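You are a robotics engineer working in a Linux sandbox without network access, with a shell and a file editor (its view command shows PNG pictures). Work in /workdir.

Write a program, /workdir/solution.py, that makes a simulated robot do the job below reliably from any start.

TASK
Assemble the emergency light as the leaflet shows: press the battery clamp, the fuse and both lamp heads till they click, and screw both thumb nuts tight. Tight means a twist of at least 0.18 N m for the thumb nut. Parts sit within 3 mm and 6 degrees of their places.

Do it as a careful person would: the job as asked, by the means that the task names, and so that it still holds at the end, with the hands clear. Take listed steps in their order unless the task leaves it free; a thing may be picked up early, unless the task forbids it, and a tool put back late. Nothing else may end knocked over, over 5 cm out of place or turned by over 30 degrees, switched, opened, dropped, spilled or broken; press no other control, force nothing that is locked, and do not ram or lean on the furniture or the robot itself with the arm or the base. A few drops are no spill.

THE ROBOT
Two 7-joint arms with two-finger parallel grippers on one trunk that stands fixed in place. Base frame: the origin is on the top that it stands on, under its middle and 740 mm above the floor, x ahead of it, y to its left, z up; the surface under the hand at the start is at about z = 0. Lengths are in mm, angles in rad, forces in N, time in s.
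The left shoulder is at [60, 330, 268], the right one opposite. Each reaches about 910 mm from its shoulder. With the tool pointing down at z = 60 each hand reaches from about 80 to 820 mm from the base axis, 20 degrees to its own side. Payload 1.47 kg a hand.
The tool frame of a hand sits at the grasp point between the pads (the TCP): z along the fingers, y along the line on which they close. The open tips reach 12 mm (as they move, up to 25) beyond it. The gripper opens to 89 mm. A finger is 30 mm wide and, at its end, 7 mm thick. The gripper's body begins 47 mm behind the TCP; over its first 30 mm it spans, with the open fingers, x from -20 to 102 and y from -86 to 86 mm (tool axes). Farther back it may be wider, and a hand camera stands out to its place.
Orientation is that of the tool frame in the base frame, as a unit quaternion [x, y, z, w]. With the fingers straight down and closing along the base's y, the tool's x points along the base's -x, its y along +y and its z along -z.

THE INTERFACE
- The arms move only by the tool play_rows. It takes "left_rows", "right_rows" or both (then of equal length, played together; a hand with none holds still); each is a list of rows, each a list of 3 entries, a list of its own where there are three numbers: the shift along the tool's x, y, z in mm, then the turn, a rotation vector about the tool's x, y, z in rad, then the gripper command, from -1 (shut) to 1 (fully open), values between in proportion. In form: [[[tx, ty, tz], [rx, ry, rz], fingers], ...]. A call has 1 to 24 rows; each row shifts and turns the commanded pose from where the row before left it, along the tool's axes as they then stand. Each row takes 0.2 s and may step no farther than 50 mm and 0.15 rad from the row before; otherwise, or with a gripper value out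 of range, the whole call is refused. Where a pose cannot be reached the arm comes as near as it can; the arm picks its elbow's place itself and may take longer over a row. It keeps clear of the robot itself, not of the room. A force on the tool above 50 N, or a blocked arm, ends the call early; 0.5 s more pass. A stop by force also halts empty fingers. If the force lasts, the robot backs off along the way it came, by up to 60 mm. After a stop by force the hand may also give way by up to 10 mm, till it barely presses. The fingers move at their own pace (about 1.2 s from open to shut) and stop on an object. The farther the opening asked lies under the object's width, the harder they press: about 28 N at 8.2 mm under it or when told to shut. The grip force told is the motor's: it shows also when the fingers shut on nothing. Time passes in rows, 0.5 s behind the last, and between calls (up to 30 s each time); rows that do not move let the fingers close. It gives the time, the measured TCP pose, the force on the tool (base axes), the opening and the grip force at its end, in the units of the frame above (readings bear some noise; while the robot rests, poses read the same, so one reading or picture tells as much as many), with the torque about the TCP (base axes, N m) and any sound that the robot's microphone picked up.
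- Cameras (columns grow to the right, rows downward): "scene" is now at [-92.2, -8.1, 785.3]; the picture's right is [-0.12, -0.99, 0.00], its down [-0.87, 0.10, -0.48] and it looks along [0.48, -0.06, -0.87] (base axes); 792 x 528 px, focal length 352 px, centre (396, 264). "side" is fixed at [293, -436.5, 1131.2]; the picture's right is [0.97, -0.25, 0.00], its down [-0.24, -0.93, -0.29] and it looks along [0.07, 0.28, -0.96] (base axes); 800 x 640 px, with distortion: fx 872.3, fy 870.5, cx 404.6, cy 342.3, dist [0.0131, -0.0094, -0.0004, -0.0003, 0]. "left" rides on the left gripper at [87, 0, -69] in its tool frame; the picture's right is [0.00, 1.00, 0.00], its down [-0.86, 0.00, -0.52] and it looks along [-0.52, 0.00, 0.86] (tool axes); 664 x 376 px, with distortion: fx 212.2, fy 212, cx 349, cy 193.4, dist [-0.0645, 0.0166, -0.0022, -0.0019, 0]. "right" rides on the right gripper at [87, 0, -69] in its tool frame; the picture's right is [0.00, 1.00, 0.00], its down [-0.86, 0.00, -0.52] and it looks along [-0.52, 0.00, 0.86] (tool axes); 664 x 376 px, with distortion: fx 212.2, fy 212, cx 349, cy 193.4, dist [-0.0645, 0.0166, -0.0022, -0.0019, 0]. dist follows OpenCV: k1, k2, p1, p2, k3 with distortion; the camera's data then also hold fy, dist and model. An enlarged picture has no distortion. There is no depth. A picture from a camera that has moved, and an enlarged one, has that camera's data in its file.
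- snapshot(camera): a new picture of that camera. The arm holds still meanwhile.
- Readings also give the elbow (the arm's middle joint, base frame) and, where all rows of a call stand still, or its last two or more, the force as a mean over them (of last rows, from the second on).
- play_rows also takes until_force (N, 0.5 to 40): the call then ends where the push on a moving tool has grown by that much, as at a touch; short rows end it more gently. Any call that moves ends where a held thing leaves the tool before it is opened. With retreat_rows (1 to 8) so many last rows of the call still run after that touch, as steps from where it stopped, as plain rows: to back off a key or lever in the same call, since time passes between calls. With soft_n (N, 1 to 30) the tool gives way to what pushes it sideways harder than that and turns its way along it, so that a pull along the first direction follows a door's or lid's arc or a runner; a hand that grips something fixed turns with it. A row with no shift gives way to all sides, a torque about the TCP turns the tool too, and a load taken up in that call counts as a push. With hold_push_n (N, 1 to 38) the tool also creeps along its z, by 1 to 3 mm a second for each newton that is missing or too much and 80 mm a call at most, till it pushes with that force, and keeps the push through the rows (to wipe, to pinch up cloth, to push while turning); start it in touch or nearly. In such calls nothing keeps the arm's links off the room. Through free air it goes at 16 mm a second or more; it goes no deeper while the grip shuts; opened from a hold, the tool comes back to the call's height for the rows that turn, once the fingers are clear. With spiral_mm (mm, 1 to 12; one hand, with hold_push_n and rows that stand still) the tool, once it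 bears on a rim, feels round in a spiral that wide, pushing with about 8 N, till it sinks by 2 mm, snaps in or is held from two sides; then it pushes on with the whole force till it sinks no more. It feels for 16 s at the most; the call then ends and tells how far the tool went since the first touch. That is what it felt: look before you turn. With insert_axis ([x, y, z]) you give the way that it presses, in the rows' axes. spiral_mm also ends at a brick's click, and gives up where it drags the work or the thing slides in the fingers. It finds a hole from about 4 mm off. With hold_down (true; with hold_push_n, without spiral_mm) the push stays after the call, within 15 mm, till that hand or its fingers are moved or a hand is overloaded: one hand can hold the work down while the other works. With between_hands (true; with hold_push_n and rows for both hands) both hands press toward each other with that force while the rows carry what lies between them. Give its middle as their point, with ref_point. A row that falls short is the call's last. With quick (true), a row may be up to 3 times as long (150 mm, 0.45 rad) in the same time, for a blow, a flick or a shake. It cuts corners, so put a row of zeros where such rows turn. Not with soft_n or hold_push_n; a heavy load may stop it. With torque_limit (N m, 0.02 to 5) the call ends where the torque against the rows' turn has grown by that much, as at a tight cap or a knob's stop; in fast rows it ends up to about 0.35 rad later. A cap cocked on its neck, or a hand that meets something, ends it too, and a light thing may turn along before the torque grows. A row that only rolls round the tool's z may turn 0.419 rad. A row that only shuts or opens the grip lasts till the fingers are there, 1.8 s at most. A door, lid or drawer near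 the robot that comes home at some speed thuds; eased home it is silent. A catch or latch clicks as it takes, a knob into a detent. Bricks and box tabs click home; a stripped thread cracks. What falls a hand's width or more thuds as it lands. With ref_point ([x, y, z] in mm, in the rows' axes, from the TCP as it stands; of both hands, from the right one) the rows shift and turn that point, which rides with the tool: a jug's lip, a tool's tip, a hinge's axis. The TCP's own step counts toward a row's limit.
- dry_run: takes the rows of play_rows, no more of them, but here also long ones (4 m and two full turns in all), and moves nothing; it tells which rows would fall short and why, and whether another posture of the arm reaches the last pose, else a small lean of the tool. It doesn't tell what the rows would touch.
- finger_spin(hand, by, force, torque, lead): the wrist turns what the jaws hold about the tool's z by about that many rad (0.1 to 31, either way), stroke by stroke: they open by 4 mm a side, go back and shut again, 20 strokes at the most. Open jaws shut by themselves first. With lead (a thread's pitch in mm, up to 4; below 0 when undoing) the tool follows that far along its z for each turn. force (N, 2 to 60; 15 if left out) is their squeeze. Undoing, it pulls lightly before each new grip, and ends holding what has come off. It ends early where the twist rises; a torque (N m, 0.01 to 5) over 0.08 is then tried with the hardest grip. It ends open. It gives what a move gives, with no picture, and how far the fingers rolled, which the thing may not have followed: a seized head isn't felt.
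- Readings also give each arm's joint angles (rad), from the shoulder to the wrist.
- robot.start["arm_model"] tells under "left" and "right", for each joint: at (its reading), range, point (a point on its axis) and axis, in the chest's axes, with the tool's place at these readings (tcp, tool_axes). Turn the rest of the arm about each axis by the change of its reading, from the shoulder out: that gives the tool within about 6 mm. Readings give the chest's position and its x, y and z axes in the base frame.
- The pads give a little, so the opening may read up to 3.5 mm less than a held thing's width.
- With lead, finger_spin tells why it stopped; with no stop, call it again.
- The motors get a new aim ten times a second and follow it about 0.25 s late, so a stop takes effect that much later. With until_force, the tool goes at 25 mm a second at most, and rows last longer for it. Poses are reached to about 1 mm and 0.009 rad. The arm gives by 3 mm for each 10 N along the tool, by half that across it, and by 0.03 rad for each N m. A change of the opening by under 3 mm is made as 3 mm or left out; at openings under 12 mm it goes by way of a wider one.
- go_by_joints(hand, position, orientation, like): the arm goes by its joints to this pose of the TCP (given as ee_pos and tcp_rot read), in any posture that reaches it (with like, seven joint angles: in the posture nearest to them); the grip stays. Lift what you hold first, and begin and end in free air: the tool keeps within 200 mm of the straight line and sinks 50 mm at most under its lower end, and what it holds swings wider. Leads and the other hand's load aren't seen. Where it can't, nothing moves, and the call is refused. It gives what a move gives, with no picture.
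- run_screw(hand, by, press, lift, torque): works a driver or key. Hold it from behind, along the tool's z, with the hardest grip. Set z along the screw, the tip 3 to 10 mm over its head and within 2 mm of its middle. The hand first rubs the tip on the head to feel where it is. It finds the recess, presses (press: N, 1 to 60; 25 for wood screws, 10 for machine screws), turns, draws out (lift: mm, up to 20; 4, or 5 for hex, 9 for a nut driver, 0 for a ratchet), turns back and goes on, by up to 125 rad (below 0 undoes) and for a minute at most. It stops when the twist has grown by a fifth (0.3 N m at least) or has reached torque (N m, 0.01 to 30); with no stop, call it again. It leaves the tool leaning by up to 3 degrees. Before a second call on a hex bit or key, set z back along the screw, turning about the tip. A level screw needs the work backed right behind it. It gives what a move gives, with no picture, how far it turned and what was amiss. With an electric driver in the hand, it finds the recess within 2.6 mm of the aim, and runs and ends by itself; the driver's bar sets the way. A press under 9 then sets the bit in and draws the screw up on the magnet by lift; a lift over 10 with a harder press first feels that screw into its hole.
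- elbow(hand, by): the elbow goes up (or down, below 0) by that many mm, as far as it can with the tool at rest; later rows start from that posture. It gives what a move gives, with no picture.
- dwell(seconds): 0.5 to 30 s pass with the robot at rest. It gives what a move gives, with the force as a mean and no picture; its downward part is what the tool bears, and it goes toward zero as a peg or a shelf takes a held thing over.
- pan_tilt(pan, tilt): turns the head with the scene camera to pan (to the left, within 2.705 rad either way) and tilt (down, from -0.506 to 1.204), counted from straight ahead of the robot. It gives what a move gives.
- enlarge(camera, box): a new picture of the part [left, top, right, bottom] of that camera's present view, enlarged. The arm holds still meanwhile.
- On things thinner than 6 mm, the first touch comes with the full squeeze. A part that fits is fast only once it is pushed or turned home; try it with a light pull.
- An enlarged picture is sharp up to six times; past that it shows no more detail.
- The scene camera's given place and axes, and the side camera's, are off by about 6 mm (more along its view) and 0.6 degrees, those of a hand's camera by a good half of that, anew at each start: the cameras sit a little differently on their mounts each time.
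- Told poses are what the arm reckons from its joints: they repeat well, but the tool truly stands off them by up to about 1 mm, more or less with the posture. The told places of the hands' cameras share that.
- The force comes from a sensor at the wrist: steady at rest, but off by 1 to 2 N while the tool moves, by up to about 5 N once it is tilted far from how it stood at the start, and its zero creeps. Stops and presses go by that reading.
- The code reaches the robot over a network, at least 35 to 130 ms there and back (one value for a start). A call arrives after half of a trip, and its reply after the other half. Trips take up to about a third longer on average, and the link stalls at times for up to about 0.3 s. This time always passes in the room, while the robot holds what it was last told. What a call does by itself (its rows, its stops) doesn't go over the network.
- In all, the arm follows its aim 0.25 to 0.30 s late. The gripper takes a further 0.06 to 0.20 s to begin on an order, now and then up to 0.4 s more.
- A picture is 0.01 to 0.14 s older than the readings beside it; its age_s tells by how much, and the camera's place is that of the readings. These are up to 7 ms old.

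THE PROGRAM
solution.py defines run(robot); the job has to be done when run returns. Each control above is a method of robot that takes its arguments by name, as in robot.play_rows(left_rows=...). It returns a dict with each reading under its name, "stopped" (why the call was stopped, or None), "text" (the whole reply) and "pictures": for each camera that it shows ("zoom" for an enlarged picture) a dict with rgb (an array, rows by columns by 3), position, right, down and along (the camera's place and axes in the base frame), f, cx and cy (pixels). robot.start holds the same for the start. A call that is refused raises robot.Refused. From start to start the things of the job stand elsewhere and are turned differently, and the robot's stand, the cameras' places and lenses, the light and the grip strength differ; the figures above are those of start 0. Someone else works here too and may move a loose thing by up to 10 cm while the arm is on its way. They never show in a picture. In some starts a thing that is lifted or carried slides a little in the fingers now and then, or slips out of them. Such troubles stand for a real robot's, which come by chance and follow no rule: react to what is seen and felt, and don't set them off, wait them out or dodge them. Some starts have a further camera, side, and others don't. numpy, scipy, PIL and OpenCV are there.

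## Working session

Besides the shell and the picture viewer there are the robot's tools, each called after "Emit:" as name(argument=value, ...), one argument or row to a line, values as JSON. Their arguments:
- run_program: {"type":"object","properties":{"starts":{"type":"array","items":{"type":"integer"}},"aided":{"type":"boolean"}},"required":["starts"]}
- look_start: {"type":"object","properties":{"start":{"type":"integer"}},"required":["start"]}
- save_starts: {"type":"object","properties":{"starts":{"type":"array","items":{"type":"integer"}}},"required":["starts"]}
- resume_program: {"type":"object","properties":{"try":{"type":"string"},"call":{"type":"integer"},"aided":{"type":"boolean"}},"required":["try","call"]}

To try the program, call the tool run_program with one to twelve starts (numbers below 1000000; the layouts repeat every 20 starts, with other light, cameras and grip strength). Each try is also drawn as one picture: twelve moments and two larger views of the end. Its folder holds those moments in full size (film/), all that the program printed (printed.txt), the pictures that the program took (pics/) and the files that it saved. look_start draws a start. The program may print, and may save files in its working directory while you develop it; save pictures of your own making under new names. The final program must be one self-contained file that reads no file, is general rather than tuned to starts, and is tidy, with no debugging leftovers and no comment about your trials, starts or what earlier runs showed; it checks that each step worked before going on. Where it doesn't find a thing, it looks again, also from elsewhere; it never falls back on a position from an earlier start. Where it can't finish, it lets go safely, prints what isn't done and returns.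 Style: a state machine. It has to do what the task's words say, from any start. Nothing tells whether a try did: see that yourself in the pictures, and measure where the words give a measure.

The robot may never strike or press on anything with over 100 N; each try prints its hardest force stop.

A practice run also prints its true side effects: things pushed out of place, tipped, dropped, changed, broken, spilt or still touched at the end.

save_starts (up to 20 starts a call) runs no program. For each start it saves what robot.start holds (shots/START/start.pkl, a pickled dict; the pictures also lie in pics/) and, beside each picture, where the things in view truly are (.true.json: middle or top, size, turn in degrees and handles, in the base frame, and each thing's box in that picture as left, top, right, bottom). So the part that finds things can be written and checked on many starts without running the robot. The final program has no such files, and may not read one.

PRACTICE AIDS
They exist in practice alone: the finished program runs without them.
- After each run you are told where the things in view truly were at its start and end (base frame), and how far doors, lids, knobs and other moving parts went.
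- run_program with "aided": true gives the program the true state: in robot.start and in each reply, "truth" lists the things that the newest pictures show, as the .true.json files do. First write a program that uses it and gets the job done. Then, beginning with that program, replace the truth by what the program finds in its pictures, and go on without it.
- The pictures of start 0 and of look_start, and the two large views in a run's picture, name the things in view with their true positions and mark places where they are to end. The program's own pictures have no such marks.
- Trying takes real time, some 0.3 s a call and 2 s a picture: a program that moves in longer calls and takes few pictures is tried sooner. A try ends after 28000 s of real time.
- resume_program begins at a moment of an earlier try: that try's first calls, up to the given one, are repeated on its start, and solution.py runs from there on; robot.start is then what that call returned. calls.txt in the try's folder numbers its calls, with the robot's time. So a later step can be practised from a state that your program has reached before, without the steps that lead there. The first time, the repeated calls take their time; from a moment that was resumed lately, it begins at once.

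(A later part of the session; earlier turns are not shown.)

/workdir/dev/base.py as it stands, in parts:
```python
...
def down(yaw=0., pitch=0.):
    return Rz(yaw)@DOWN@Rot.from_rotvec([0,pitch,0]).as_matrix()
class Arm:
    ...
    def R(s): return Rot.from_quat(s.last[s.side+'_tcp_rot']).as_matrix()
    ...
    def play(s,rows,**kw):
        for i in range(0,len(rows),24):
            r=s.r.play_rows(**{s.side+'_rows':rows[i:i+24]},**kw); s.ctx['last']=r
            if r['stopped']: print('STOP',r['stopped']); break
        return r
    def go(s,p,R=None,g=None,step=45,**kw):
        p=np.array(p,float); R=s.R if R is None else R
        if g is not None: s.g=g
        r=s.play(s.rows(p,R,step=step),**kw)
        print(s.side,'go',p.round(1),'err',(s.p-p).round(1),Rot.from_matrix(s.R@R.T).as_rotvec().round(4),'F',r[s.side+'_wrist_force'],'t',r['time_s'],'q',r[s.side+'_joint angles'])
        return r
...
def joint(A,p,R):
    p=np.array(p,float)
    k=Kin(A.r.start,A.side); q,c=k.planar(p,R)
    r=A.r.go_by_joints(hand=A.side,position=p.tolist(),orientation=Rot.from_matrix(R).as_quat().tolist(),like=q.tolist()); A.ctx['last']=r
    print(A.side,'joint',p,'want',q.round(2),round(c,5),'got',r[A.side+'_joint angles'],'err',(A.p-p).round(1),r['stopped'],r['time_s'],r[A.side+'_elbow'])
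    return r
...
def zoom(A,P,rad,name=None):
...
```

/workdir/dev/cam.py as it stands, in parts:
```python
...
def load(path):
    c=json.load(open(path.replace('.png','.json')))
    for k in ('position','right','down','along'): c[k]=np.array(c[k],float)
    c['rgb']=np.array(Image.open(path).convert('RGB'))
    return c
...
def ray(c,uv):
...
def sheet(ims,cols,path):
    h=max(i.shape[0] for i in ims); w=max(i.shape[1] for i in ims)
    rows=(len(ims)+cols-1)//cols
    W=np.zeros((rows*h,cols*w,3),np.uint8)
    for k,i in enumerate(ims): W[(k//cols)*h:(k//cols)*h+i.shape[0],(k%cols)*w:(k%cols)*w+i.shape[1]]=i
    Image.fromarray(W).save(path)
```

View /workdir/tmp/a.png

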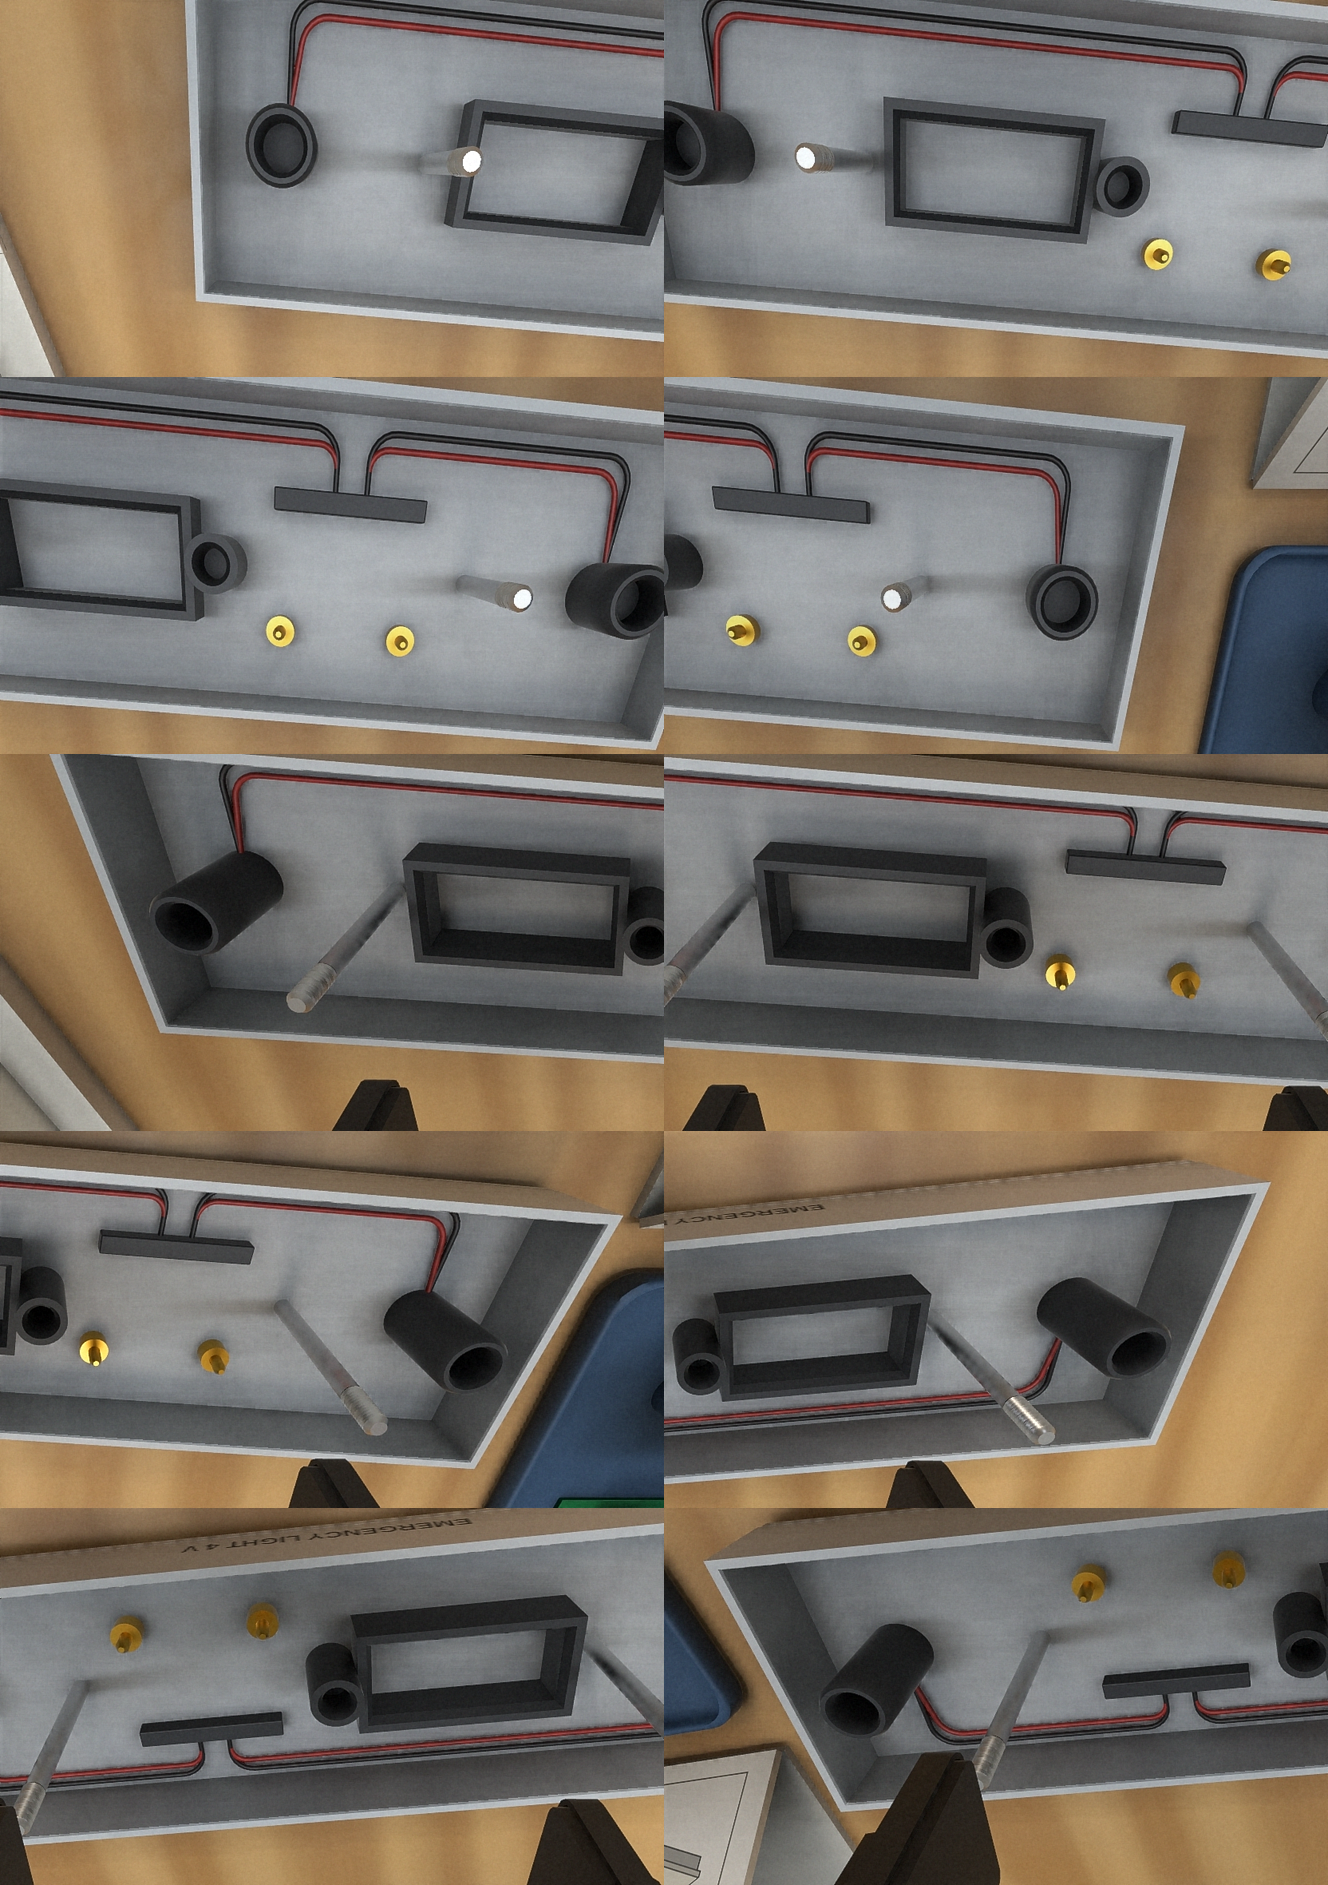

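View /workdir/tmp/b.png

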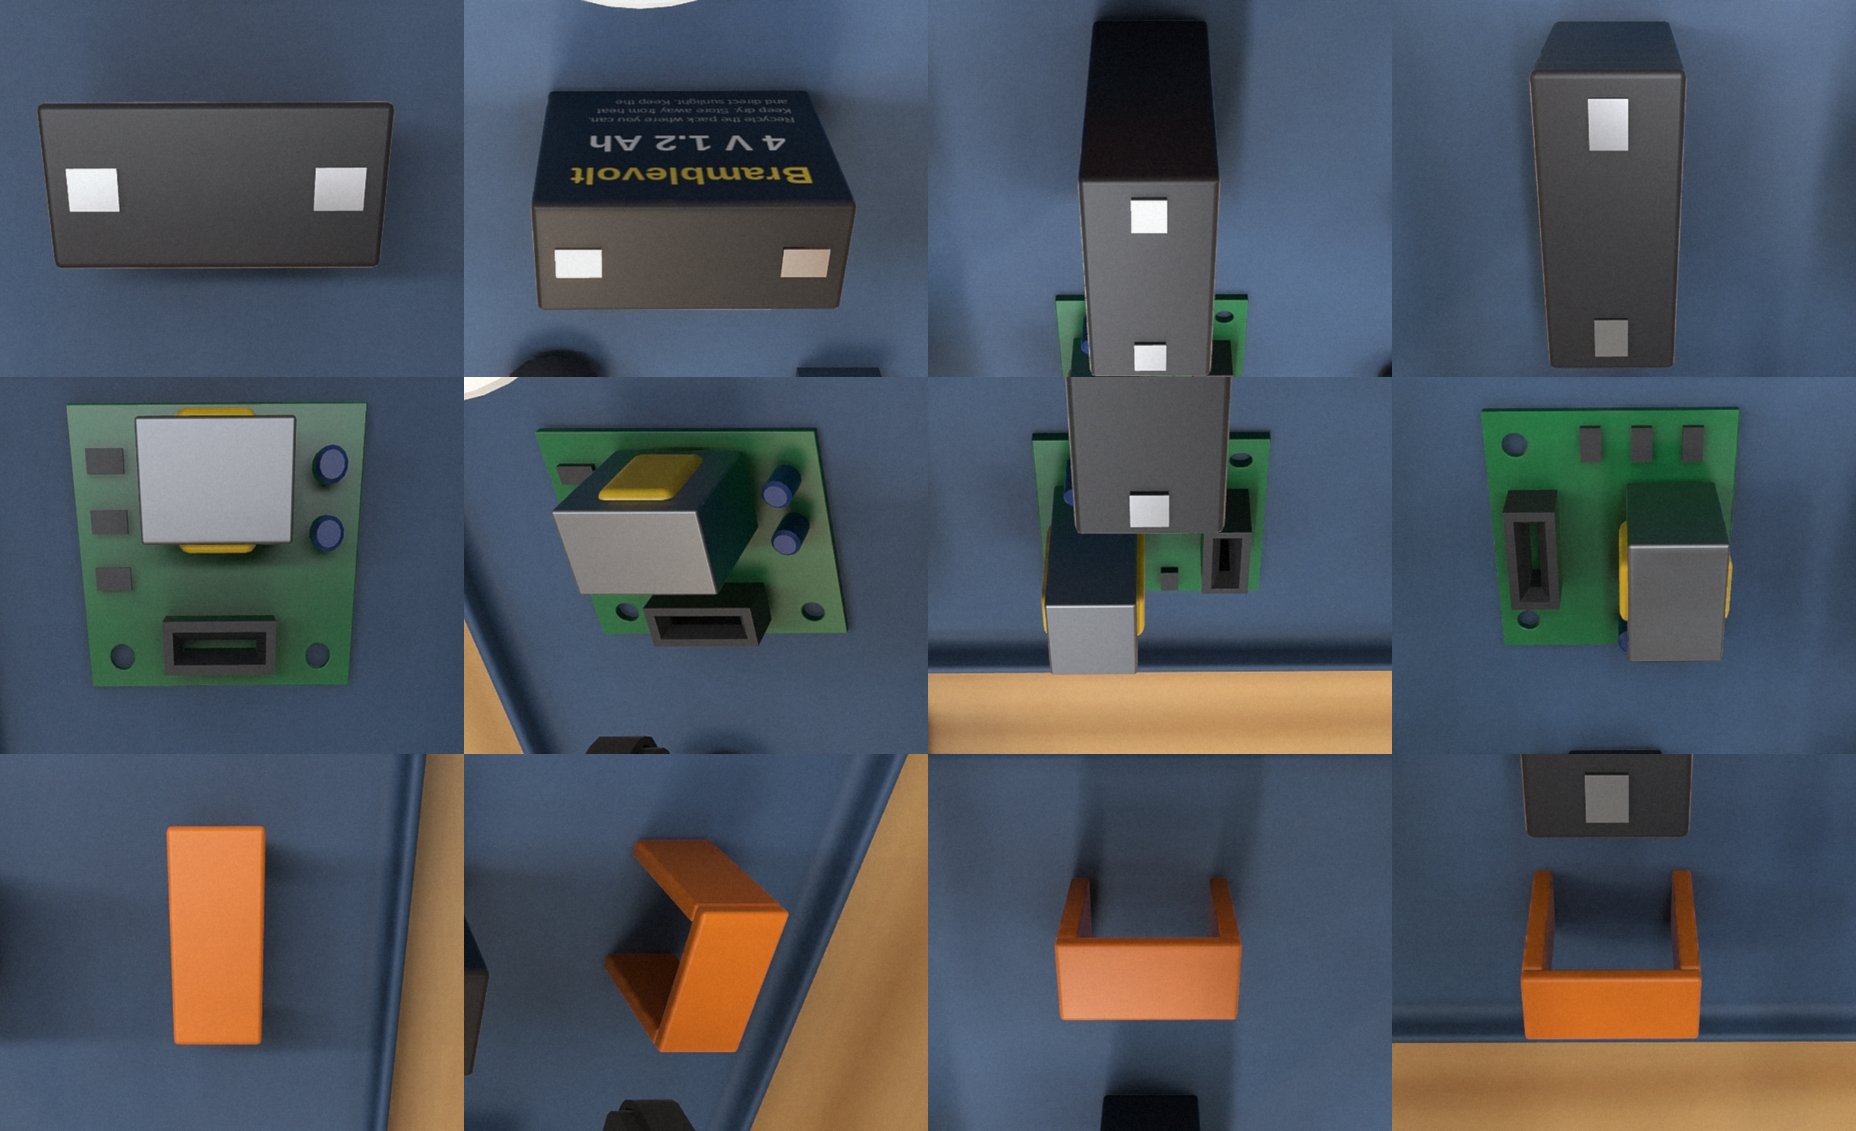

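View /workdir/tmp/c.png

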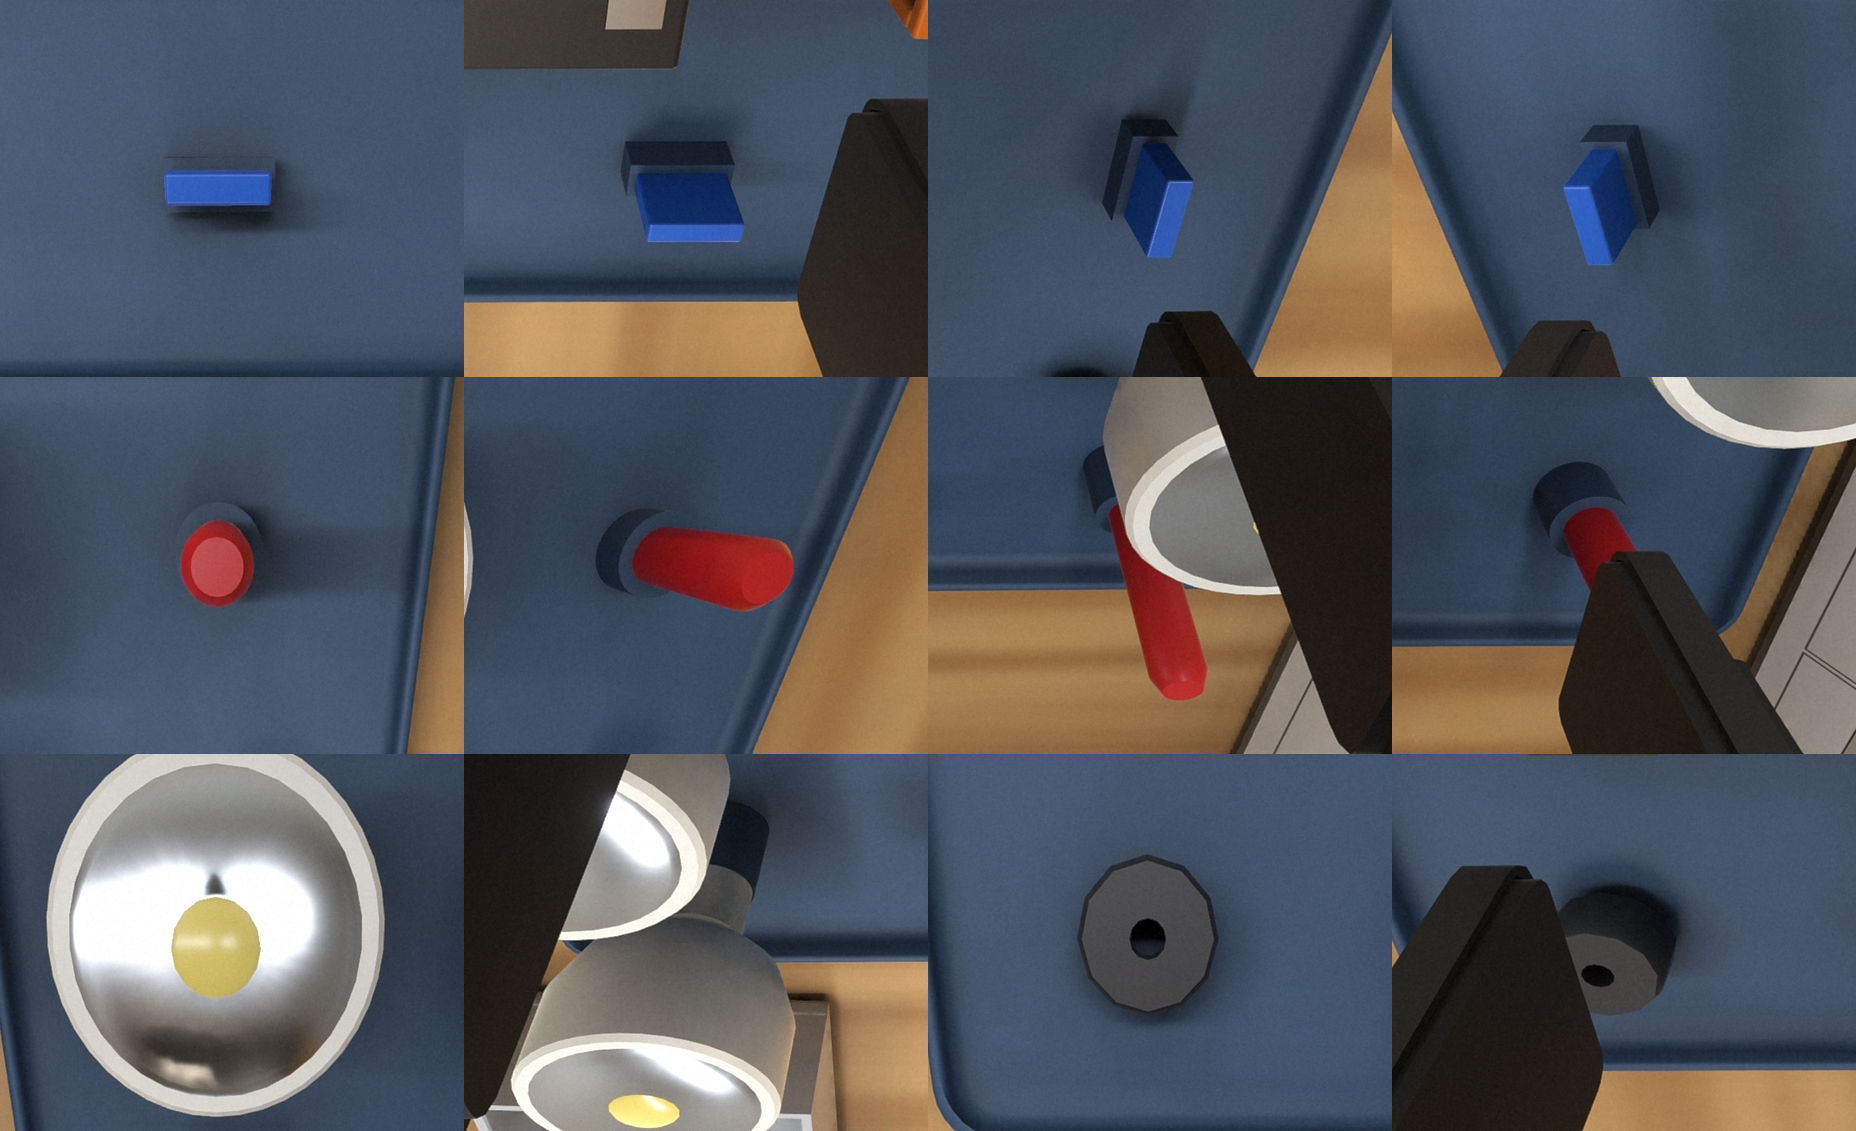

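```bash
cd /workdir; python3 -c "
import sys,glob; sys.path.insert(0,'dev')
from cam import *
d='runs/003_start6/'
sheet([load(d+x+'.png')['rgb'] for x in ['cover_top0','cover_top1','cover_top2','cover_side0']],2,'tmp/a.png')
"
cat > dev/tri1.py <<'EOF'
import sys; sys.path.insert(0,'dev')
from cam import *
d='runs/003_start6/'
names=['house_top0','house_top1','house_top2','house_top3','house_far0','house_far1','house_far2','house_near0','house_near1','house_near2']
C={n:load(d+n+'.png') for n in names}
def tri(obs):
    A=np.zeros((3,3)); b=np.zeros(3); L=[]
    for c,uv in obs:
        r=ray(c,uv); r/=np.linalg.norm(r); M=np.eye(3)-np.outer(r,r); A+=M; b+=M@c['position']; L.append((M,c['position']))
    P=np.linalg.solve(A,b); return P,[round(float(np.linalg.norm(M@(P-o))),1) for M,o in L]
def S(x,y):
    k=int(y//377)*2+int(x//664); return C[names[k]],(x%664,y%377)
a=np.radians(-94); H=np.array([[np.cos(a),np.sin(a),0],[-np.sin(a),np.cos(a),0],[0,0,1]])
F={'studL':[(472,160),(805,157),(296,1003),(1044,1437)],
'studR':[(522,598),(892,599),(377,1427)],
'sockL':[(281,145),(185,925),(1140,1352)],
'sockR':[(1064,604),(476,1364),(851,1711)],
'tube':[(1123,187),(211,565),(1008,943),(40,1320),(701,1369),(335,1701),(1306,1653)],
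'pin1':[(1163,257),(278,635),(731,633),(1062,987),(97,1363),(259,1631),(1232,1583)],
'pin2':[(1286,268),(404,644),(858,644),(1192,996),(222,1369),(120,1649),(1081,1599)],
'bayFL':[(472,100),(884,97),(403,858),(754,860)],
'bayNL':[(463,228),(886,225),(414,963),(762,963),(931,1293),(587,1615)],
'bayFR':[(1105,120),(191,496),(630,878),(986,879),(723,1401),(361,1733)],
'bayNR':[(1087,243),(194,619),(623,975),(978,978),(718,1320),(356,1642)],
'cornerNL':[(196,301),(161,1032),(1270,1183)],
'cornerNR':[(658,748),(1118,749),(473,1468),(704,1561)],
'cornerFR':[(1185,426),(621,1215),(842,1810)],
'railNL':[(1178,133),(274,508),(716,509),(1067,868),(99,1251),(283,1724),(1250,1675)],
'railNR':[(425,523),(866,523),(1224,884),(252,1263),(140,1737),(1102,1686)],
}
if __name__=='__main__':
  for k,v in F.items():
    P,e=tri([S(*u) for u in v]); print(k,(H@(P-[505,79,0])).round(1),e)
EOF
python3 dev/tri1.py
```

```text
studL [-79.9   0.9  69.2] [2.1, 1.6, 0.6, 3.9]
studR [85.7  0.1 69.7] [0.7, 0.4, 0.4]
sockL [-126.6    1.    35.1] [2.9, 1.0, 3.6]
sockR [131.6  -0.6  31.8] [0.3, 2.2, 2.0]
tube [ 1.4 -0.3 22.1] [3.1, 2.5, 3.1, 1.8, 3.6, 3.0, 3.7]
pin1 [ 21.8 -19.7  12.2] [2.2, 2.1, 1.2, 2.1, 2.3, 3.4, 4.9]
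pin2 [ 64.8 -19.5  12.5] [1.7, 2.3, 0.5, 2.0, 1.7, 3.7, 3.5]
bayFL [-69.6  18.3  16.6] [0.2, 0.6, 0.8, 0.4]
bayNL [-70.9 -16.6  18.2] [4.9, 2.2, 0.9, 1.5, 3.9, 4.0]
bayFR [-5.3 16.9 15.6] [2.3, 2.9, 1.3, 2.1, 4.0, 4.3]
bayNR [ -5.5 -16.1  16.9] [2.1, 2.1, 1.2, 1.8, 3.2, 3.8]
cornerNL [-153.5  -43.7   25.8] [1.9, 0.8, 2.5]
cornerNR [159.1 -46.6  22.5] [2.3, 0.7, 1.4, 2.8]
cornerFR [158.8  44.4  22.7] [0.8, 1.9, 2.5]
railNL [19.4 16.9  5.3] [2.9, 2.1, 0.4, 2.1, 1.4, 4.2, 4.3]
railNR [67.5 16.4  5.5] [2.4, 0.1, 2.5, 2.2, 3.6, 3.7]
```

View /workdir/tmp/a.png

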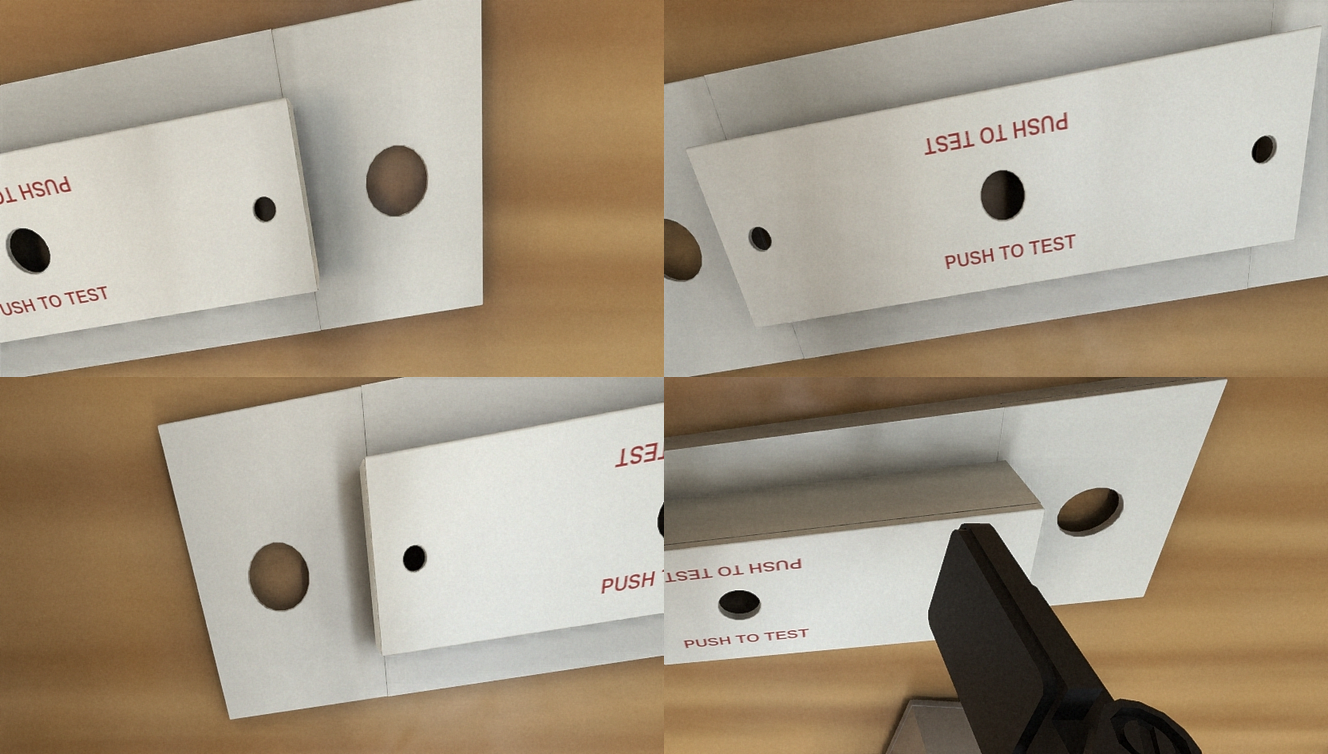

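```bash
cd /workdir; python3 -c "
import sys,pickle; sys.path.insert(0,'dev')
from base import *
for s in range(0,20,3):
  st=pickle.load(open(f'shots/{s}/start.pkl','rb'))
  for h in ('left','right'):
    c=st['pictures'][h]; m=st['arm_model'][h]; R=Rot.from_quat(st[h+'_tcp_rot']).as_matrix(); p=np.array(st[h+'_ee_pos'])
    print(s,h,(R.T@(c['position']-p)).round(1),(R.T@c['along']).round(4),(R.T@c['right']).round(4),c['f'],c['fy'],c['cx'],c['cy'],c['rgb'].shape,c['dist'][:2])
"
cat dev/base.py > solution.py; cat >> solution.py <<'EOF'
def run(robot):
    ctx={'last':robot.start}
    L=Arm(robot,'left',ctx); R=Arm(robot,'right',ctx)
    d=np.radians
    joint(L,[300,350,300],down(d(-180)))
    joint(R,[453,46,150],down(d(180)))
    # small-step behaviour
    def show(tag):
        print(tag,R.p,Rot.from_matrix(R.R@down(d(180)).T).as_rotvec().round(4),ctx['last']['time_s'])
    show('a')
    for k in range(3): R.play([[[0,0,0],[0,0,0],1]]); show('zero')
    for k in range(5): R.play([[[0.2,0,0],[0,0,0],1]]); show('+0.2x')
    for k in range(5): R.play([[[-0.2,0,0],[0,0,0],1]]); show('-0.2x')
    for k in range(3): R.play([[[0,0,0],[0,0,0.003],1]]); show('+rz')
    for k in range(3): R.play([[[0,0,0],[0,0,-0.003],1]]); show('-rz')
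    for k in range(3):
        R.play([[[0,0,-30],[0,0,0],1]]); show('up'); R.play([[[0,0,30],[0,0,0],1]]); show('down')
    ctx['last']=robot.dwell(seconds=2); show('dwell')
    for k in range(2):
        R.play([[[0,0,-3],[0,0,0],1]]*10); show('up slow'); R.play([[[0,0,3],[0,0,0],1]]*10); show('down slow')
    # calibration views
    for i,(yaw,z) in enumerate([(90,150),(135,150),(180,150),(225,150),(270,150),(315,150),(360,150),(360,110),(270,110),(180,110),(90,110)]):
        R.go([453,46,z],down(d(yaw)))
        zoom(R,[453,46,20],70,f'cal{i}')
    for i,(x,y,z,pit) in enumerate([(453,130,130,0),(453,190,130,0),(453,-30,130,0),(400,46,130,0),(500,46,130,0),(453,46,130,0.3),(453,46,130,-0.3),(453,46,130,0)]):
        R.go([x,y,z],down(d(90),pit))
        zoom(R,[453,y-40,20],60,f'calt{i}')
    R.go([330,60,130],down(d(90)))
    for g in (1,0.5,0,-0.4,-0.7,-1):
        R.g=g; r=R.play([[[0,0,0],[0,0,0],g]]); print(g,r['right_finger_gap'],r['right_gripper_force'],r['time_s'])
        z=robot.enlarge(camera='right',box=[149,150,549,376])['pictures']['zoom']
    # inner reach
    joint(R,[280,-300,150],down(d(90)))
    R.g=-0.3
    for p in ([238,-355,150],[238,-355,100],[238,-355,70],[238,-355,150]):
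        r=R.go(p,down(d(85))); print(r['right_elbow'])
EOF
```

```text
0 left [ 87.6   0.6 -68.8] [-5.162e-01  2.000e-04  8.565e-01] [ 1.e-04  1.e+00 -2.e-04] 212.2 212.0 349.0 193.4 (376, 664, 3) [-0.0645  0.0166]
0 right [ 87.2   0.2 -69.1] [-5.165e-01  4.000e-04  8.563e-01] [-0.e+00  1.e+00 -4.e-04] 212.2 212.0 349.0 193.4 (376, 664, 3) [-0.0645  0.0166]
3 left [ 87.4   0.  -69. ] [-5.161e-01 -7.000e-04  8.565e-01] [-1.3e-03  1.0e+00  2.0e-04] 212.2 212.0 349.0 193.4 (376, 664, 3) [-0.0645  0.0166]
3 right [ 87.4  -0.6 -69. ] [-5.167e-01  2.000e-04  8.562e-01] [-0.0015  1.     -0.0011] 212.2 212.0 349.0 193.4 (376, 664, 3) [-0.0645  0.0166]
6 left [ 86.3  -0.7 -69. ] [-0.5166  0.0021  0.8563] [ 9.0e-04  1.0e+00 -1.9e-03] 212.2 212.0 349.0 193.4 (376, 664, 3) [-0.0645  0.0166]
6 right [ 86.3  -0.4 -69. ] [-5.162e-01  7.000e-04  8.565e-01] [ 6.e-04  1.e+00 -5.e-04] 212.2 212.0 349.0 193.4 (376, 664, 3) [-0.0645  0.0166]
9 left [ 86.2   0.3 -69.1] [-0.5171  0.      0.8559] [-0.0019  1.     -0.0012] 212.2 212.0 349.0 193.4 (376, 664, 3) [-0.0645  0.0166]
9 right [ 86.2   0.3 -68.9] [-5.177e-01 -4.000e-04  8.556e-01] [-6.e-04  1.e+00  0.e+00] 212.2 212.0 349.0 193.4 (376, 664, 3) [-0.0645  0.0166]
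12 left [ 87.2   0.3 -69.2] [-0.5166  0.0015  0.8562] [-0.0012  1.     -0.0025] 212.2 212.0 349.0 193.4 (376, 664, 3) [-0.0645  0.0166]
12 right [ 87.1  -0.1 -68.7] [-0.5174  0.0016  0.8557] [ 1.0e-04  1.0e+00 -1.8e-03] 212.2 212.0 349.0 193.4 (376, 664, 3) [-0.0645  0.0166]
15 left [ 86.3  -0.6 -68.8] [-5.181e-01 -8.000e-04  8.554e-01] [-1.9e-03  1.0e+00 -3.0e-04] 212.2 212.0 349.0 193.4 (376, 664, 3) [-0.0645  0.0166]
15 right [ 87.   -0.2 -68.2] [-0.517  -0.0013  0.856 ] [-9.e-04  1.e+00  9.e-04] 212.2 212.0 349.0 193.4 (376, 664, 3) [-0.0645  0.0166]
18 left [ 86.1   0.6 -68.7] [-0.5163  0.      0.8564] [-9.e-04  1.e+00 -6.e-04] 212.2 212.0 349.0 193.4 (376, 664, 3) [-0.0645  0.0166]
18 right [ 86.    0.8 -68. ] [-5.156e-01  1.000e-04  8.569e-01] [ 1.e-04  1.e+00 -1.e-04] 212.2 212.0 349.0 193.4 (376, 664, 3) [-0.0645  0.0166]
```

Emit:
run_program(
  starts=[0],
)

```text
start 0: the program ran to its end; ended at 98 s after 88 calls; force stops 0; side effects: none; picture: runs/004_start0/film.png
truly, at the start (base frame, mm): emergency light housing middle [453.0, 46.0, 37.0], turned -90.0 degrees; backup battery middle [317.0, -316.0, 26.0], turned -95.0 degrees; charger board middle [325.0, -227.0, 18.0], turned -95.0 degrees; test plunger middle [389.0, -393.0, 29.0], turned -95.0 degrees; light cover middle [348.0, 282.0, 18.0], turned 1.0 degrees; battery clamp middle [311.0, -393.0, 20.0], turned -95.0 degrees; blade fuse middle [238.0, -355.0, 14.0], turned -95.0 degrees; thumb nut middle [251.0, -210.0, 11.0], turned -95.0 degrees; lamp head middle [403.0, -228.0, 33.0], turned -95.0 degrees; thumb nut middle [245.0, -280.0, 11.0], turned -95.0 degrees; lamp head middle [396.0, -313.0, 33.0], turned -95.0 degrees; light parts tray middle [323.0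, -302.0, 10.0], turned -95.0 degrees; emergency light leaflet middle [585.0, -344.0, 133.0], turned -90.0 degrees
truly, at the end (base frame, mm): emergency light housing middle [453.0, 46.0, 37.0], turned -90.0 degrees; backup battery middle [317.0, -316.0, 26.0], turned -95.0 degrees; charger board middle [325.0, -227.0, 18.0], turned -95.0 degrees; test plunger middle [389.0, -393.0, 29.0], turned -95.0 degrees; light cover middle [348.0, 282.0, 18.0], turned 1.0 degrees; battery clamp middle [311.0, -393.0, 20.0], turned -95.0 degrees; blade fuse middle [238.0, -355.0, 14.0], turned -95.0 degrees; thumb nut middle [251.0, -210.0, 11.0], turned -95.0 degrees; lamp head middle [403.0, -228.0, 33.0], turned -95.0 degrees; thumb nut middle [245.0, -280.0, 11.0], turned -95.0 degrees; lamp head middle [396.0, -313.0, 33.0], turned -95.0 degrees; light parts tray middle [323.0, -302.0, 10.0], turned -95.0 degrees; emergency light leaflet middle [585.0, -344.0, 133.0], turned -90.0 degrees
 err [0.3 0.5 0.3] [ 0.0042 -0.0014 -0.0028] F [0.4, 0.0, -0.1] t 68.6 q [1.04, 0.394, -0.305, 1.901, 0.154, 0.864, 2.232]
right go [453. 130. 130.] err [-0.3 -0.1 -0.7] [-0.0057  0.      0.    ] F [0.5, -0.2, 0.0] t 70.0 q [1.075, 0.564, -0.265, 1.574, 0.159, 1.03, 2.339]
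right go [453. 190. 130.] err [-0.5 -0.2 -0.3] [0.0014 0.0014 0.    ] F [0.1, -0.3, -0.3] t 71.7 q [1.082, 0.733, -0.236, 1.293, 0.175, 1.134, 2.402]
right go [453. -30. 130.] err [-0.6 -0.9  0.8] [0.0071 0.0014 0.    ] F [0.4, -0.6, 0.1] t 73.6 q [0.974, 0.206, -0.337, 2.096, 0.096, 0.85, 2.15]
right go [400.  46. 130.] err [ 0.5  0.9 -1.2] [-0.0071 -0.0042  0.    ] F [0.8, 0.2, -0.2] t 75.2 q [1.087, 0.253, -0.26, 2.033, 0.073, 0.866, 2.356]
right go [500.  46. 130.] err [ 0.9 -0.2  0.1] [-0.0014  0.0042  0.0028] F [0.4, -0.2, -0.3] t 77.0 q [0.967, 0.483, -0.311, 1.703, 0.175, 0.986, 2.161]
right go [453.  46. 130.] err [ 0.  -0.3  0. ] [ 0.006  -0.0106 -0.0041] F [0.5, 0.0, 0.0] t 78.6 q [1.131, 0.534, -0.356, 1.621, -0.033, 1.225, 2.395]
right go [453.  46. 130.] err [-1.   1.4  0.2] [-0.0062  0.0044 -0.0008] F [0.1, -0.1, 0.0] t 80.5 q [0.916, 0.262, -0.22, 2.073, 0.463, 0.674, 1.937]
right go [453.  46. 130.] err [ 0.3 -0.9  0.1] [-0.0014  0.0042 -0.0028] F [0.4, -0.2, -0.3] t 82.2 q [1.03, 0.365, -0.297, 1.876, 0.134, 0.923, 2.241]
right go [330.  60. 130.] err [-1.  -0.8  0. ] [ 0.0028 -0.      0.0057] F [0.1, -0.3, 0.2] t 83.9 q [1.19, 0.14, -0.23, 2.176, 0.045, 0.827, 2.496]
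1 88.8 0.0 84.7
0.5 66.8 0.0 86.1
0 44.1 0.1 87.4
-0.4 26.9 0.1 88.8
-0.7 12.8 0.1 90.2
-1 0.0 22.6 91.5
right joint [ 280. -300.  150.] want [ 0.14 -0.87  0.    2.95  0.    1.06  1.71] 0.0 got [0.112, -0.871, 0.021, 2.953, 0.021, 1.058, 1.686] err [ 0.2 -0.3 -0.2] None 93.8 [-128.9, -350.0, 497.0]
right go [ 238. -355.  150.] err [-0.8  0.7 -0.2] [-0.0031 -0.0055  0.001 ] F [0.7, -0.2, 0.1] t 95.0 q [-0.056, -1.161, -0.082, 3.058, -0.084, 1.241, 1.595]
[-188.0, -321.0, 432.8]
right go [ 238. -355.  100.] err [ 0.5 -0.2  0.3] [-0.0039  0.0072  0.001 ] F [0.4, 0.0, -0.1] t 96.0 q [0.016, -1.052, -0.223, 3.161, -0.23, 1.042, 1.679]
[-168.9, -344.9, 458.0]
right go [ 238. -355.   70.] err [-0.1  0.   0. ] [0.0044 0.0041 0.001 ] F [0.7, 0.0, -0.2] t 97.2 q [0.447, -1.192, -0.948, 3.156, -0.948, 1.185, 2.115]
[-156.7, -481.1, 405.0]
right go [ 238. -355.  150.] err [-0.5  0.7  0.2] [-0.0002 -0.0057  0.001 ] F [0.4, -0.1, -0.4] t 98.4 q [0.55, -1.384, -0.656, 3.011, -0.651, 1.482, 2.129]
[-161.9, -503.9, 362.9]
```

```bash
cd /workdir; head -48 runs/004_start0/printed.txt | cut -c1-150; python3 -c "
import sys,glob; sys.path.insert(0,'dev')
from cam import *
d='runs/004_start0/'
f=sorted(glob.glob(d+'pics/*zoom.png'))
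sheet([load(x)['rgb'] for x in f[-6:]],2,'tmp/a.png')
"
```

```text
left joint [300. 350. 300.] want [-0.08 -0.84  0.    2.51  0.    1.47 -0.08] 0.0 got [-0.08, -0.843, -0.003, 2.51, -0.002, 1.471, -0.08] err [0.3 0.1 
right joint [453.  46. 150.] want [ 0.76  0.32 -0.    1.86 -0.    0.96  0.76] 0.0 got [0.75, 0.323, 0.017, 1.859, -0.012, 0.96, 0.778] err [-0.7  0.3 
a [452.3  46.3 150. ] [-0.004 -0.004 -0.004] 7.4
zero [452.6  45.8 150.1] [-0.002 -0.004 -0.006] 8.2
zero [452.6  45.8 150. ] [-0.002 -0.004 -0.006] 9.0
zero [452.6  45.8 150.1] [-0.002 -0.004 -0.006] 9.8
+0.2x [452.6  45.8 150. ] [-0.002 -0.004 -0.006] 10.7
+0.2x [453.8  45.9 149.9] [-0.002 -0.004 -0.006] 11.5
+0.2x [453.7  46.  149.8] [-0.002 -0.004 -0.006] 12.3
+0.2x [453.7  46.  149.8] [-0.002 -0.004 -0.006] 13.2
+0.2x [453.7  46.  149.8] [-0.002 -0.004 -0.006] 14.0
-0.2x [453.7  46.  149.8] [-0.002 -0.004 -0.006] 14.8
-0.2x [453.7  46.  149.8] [-0.002 -0.004 -0.006] 15.7
-0.2x [453.7  46.  149.8] [-0.002 -0.004 -0.006] 16.5
-0.2x [453.7  46.  149.8] [-0.002 -0.004 -0.006] 17.3
-0.2x [452.4  46.1 149.6] [-0.002 -0.004 -0.006] 18.1
+rz [452.6  46.  149.7] [-0.002 -0.004 -0.006] 19.0
+rz [452.6  46.  149.7] [-0.002 -0.004 -0.006] 19.8
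+rz [452.6  46.  149.7] [-0.002 -0.004 -0.006] 20.6
-rz [452.6  46.  149.7] [-0.002 -0.004 -0.006] 21.4
-rz [452.6  46.  149.7] [-0.002 -0.004 -0.006] 22.3
-rz [452.6  46.  149.7] [-0.002 -0.004 -0.006] 23.1
up [452.3  45.7 179.5] [-0.002 -0.004 -0.006] 23.9
down [453.2  46.1 149.6] [0.002 0.002 0.004] 24.9
up [452.3  45.2 178.9] [0.002 0.002 0.004] 25.7
down [453.1  46.  151.2] [ 0.004 -0.     0.004] 26.6
up [452.4  45.7 179.3] [ 0.002 -0.     0.004] 27.4
down [452.8  46.  150.5] [ 0.004 -0.     0.004] 28.2
dwell [452.5  45.7 150. ] [ 0.002 -0.     0.004] 30.9
up slow [452.9  45.7 180.3] [ 0.004 -0.     0.004] 33.5
down slow [453.   46.  150.3] [0.002 0.002 0.004] 36.2
up slow [453.1  46.1 179.7] [ 0.002 -0.     0.004] 38.8
down slow [452.8  46.1 150.1] [0.002 0.002 0.004] 41.4
right go [453.  46. 150.] err [ 0.1 -0.2 -0.3] [-0.0042 -0.0014 -0.0113] F [0.1, 0.0, 0.0] t 44.5 q [0.902, 0.328, -0.154, 1.855, 0.056, 0.963, 2.306]
right go [453.  46. 150.] err [-0.4  0.   0.6] [-0.0015 -0.0037  0.0077] F [0.2, -0.3, -0.1] t 46.6 q [0.803, 0.321, -0.042, 1.859, 0.012, 0.962, 1.53
right go [453.  46. 150.] err [ 0.3 -0.4 -0.3] [0.    0.004 0.002] F [0.0, -0.3, -0.2] t 48.8 q [0.702, 0.326, 0.066, 1.854, -0.024, 0.965, 0.777]
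right go [453.  46. 150.] err [-0.1  0.4 -0.4] [-0.0008  0.0018 -0.0014] F [0.3, -0.3, 0.0] t 50.9 q [0.644, 0.328, 0.133, 1.854, -0.049, 0.963, 0.012
right go [453.  46. 150.] err [-0.5  0.1  0.4] [ 0.0028 -0.0057  0.    ] F [0.6, 0.0, -0.1] t 53.0 q [0.545, 0.326, 0.243, 1.864, -0.098, 0.956, -0.74
right go [453.  46. 150.] err [ 0.6  0.3 -0.2] [0.0026 0.0011 0.0014] F [0.3, 0.0, -0.1] t 55.1 q [0.44, 0.344, 0.358, 1.855, -0.14, 0.965, -1.501]
right go [453.  46. 150.] err [ 0.8 -0.6 -0.1] [-0.004  0.002  0.   ] F [0.1, -0.3, 0.1] t 57.3 q [0.337, 0.361, 0.475, 1.848, -0.199, 0.981, -2.243]
right go [453.  46. 110.] err [-1.2  0.5  0.1] [ 0.004 -0.    -0.004] F [0.3, -0.5, 0.2] t 58.6 q [0.38, 0.41, 0.422, 1.901, -0.209, 0.873, -2.231]
right go [453.  46. 110.] err [ 0.2  0.  -0.2] [-0.     -0.0028 -0.0014] F [0.0, -0.1, -0.2] t 61.9 q [0.59, 0.386, 0.19, 1.899, -0.094, 0.864, -0.74]
right go [453.  46. 110.] err [ 1.2 -0.5  0.2] [0.    0.002 0.006] F [0.2, -0.3, 0.1] t 65.3 q [0.791, 0.38, -0.033, 1.897, 0.017, 0.864, 0.744]
right go [453.  46. 110.] err [0.3 0.5 0.3] [ 0.0042 -0.0014 -0.0028] F [0.4, 0.0, -0.1] t 68.6 q [1.04, 0.394, -0.305, 1.901, 0.154, 0.864, 2.232]
right go [453. 130. 130.] err [-0.3 -0.1 -0.7] [-0.0057  0.      0.    ] F [0.5, -0.2, 0.0] t 70.0 q [1.075, 0.564, -0.265, 1.574, 0.159, 1.03, 2.339]
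right go [453. 190. 130.] err [-0.5 -0.2 -0.3] [0.0014 0.0014 0.    ] F [0.1, -0.3, -0.3] t 71.7 q [1.082, 0.733, -0.236, 1.293, 0.175, 1.134, 2.402]
right go [453. -30. 130.] err [-0.6 -0.9  0.8] [0.0071 0.0014 0.    ] F [0.4, -0.6, 0.1] t 73.6 q [0.974, 0.206, -0.337, 2.096, 0.096, 0.85, 2.15]
right go [400.  46. 130.] err [ 0.5  0.9 -1.2] [-0.0071 -0.0042  0.    ] F [0.8, 0.2, -0.2] t 75.2 q [1.087, 0.253, -0.26, 2.033, 0.073, 0.866, 2.356]
```

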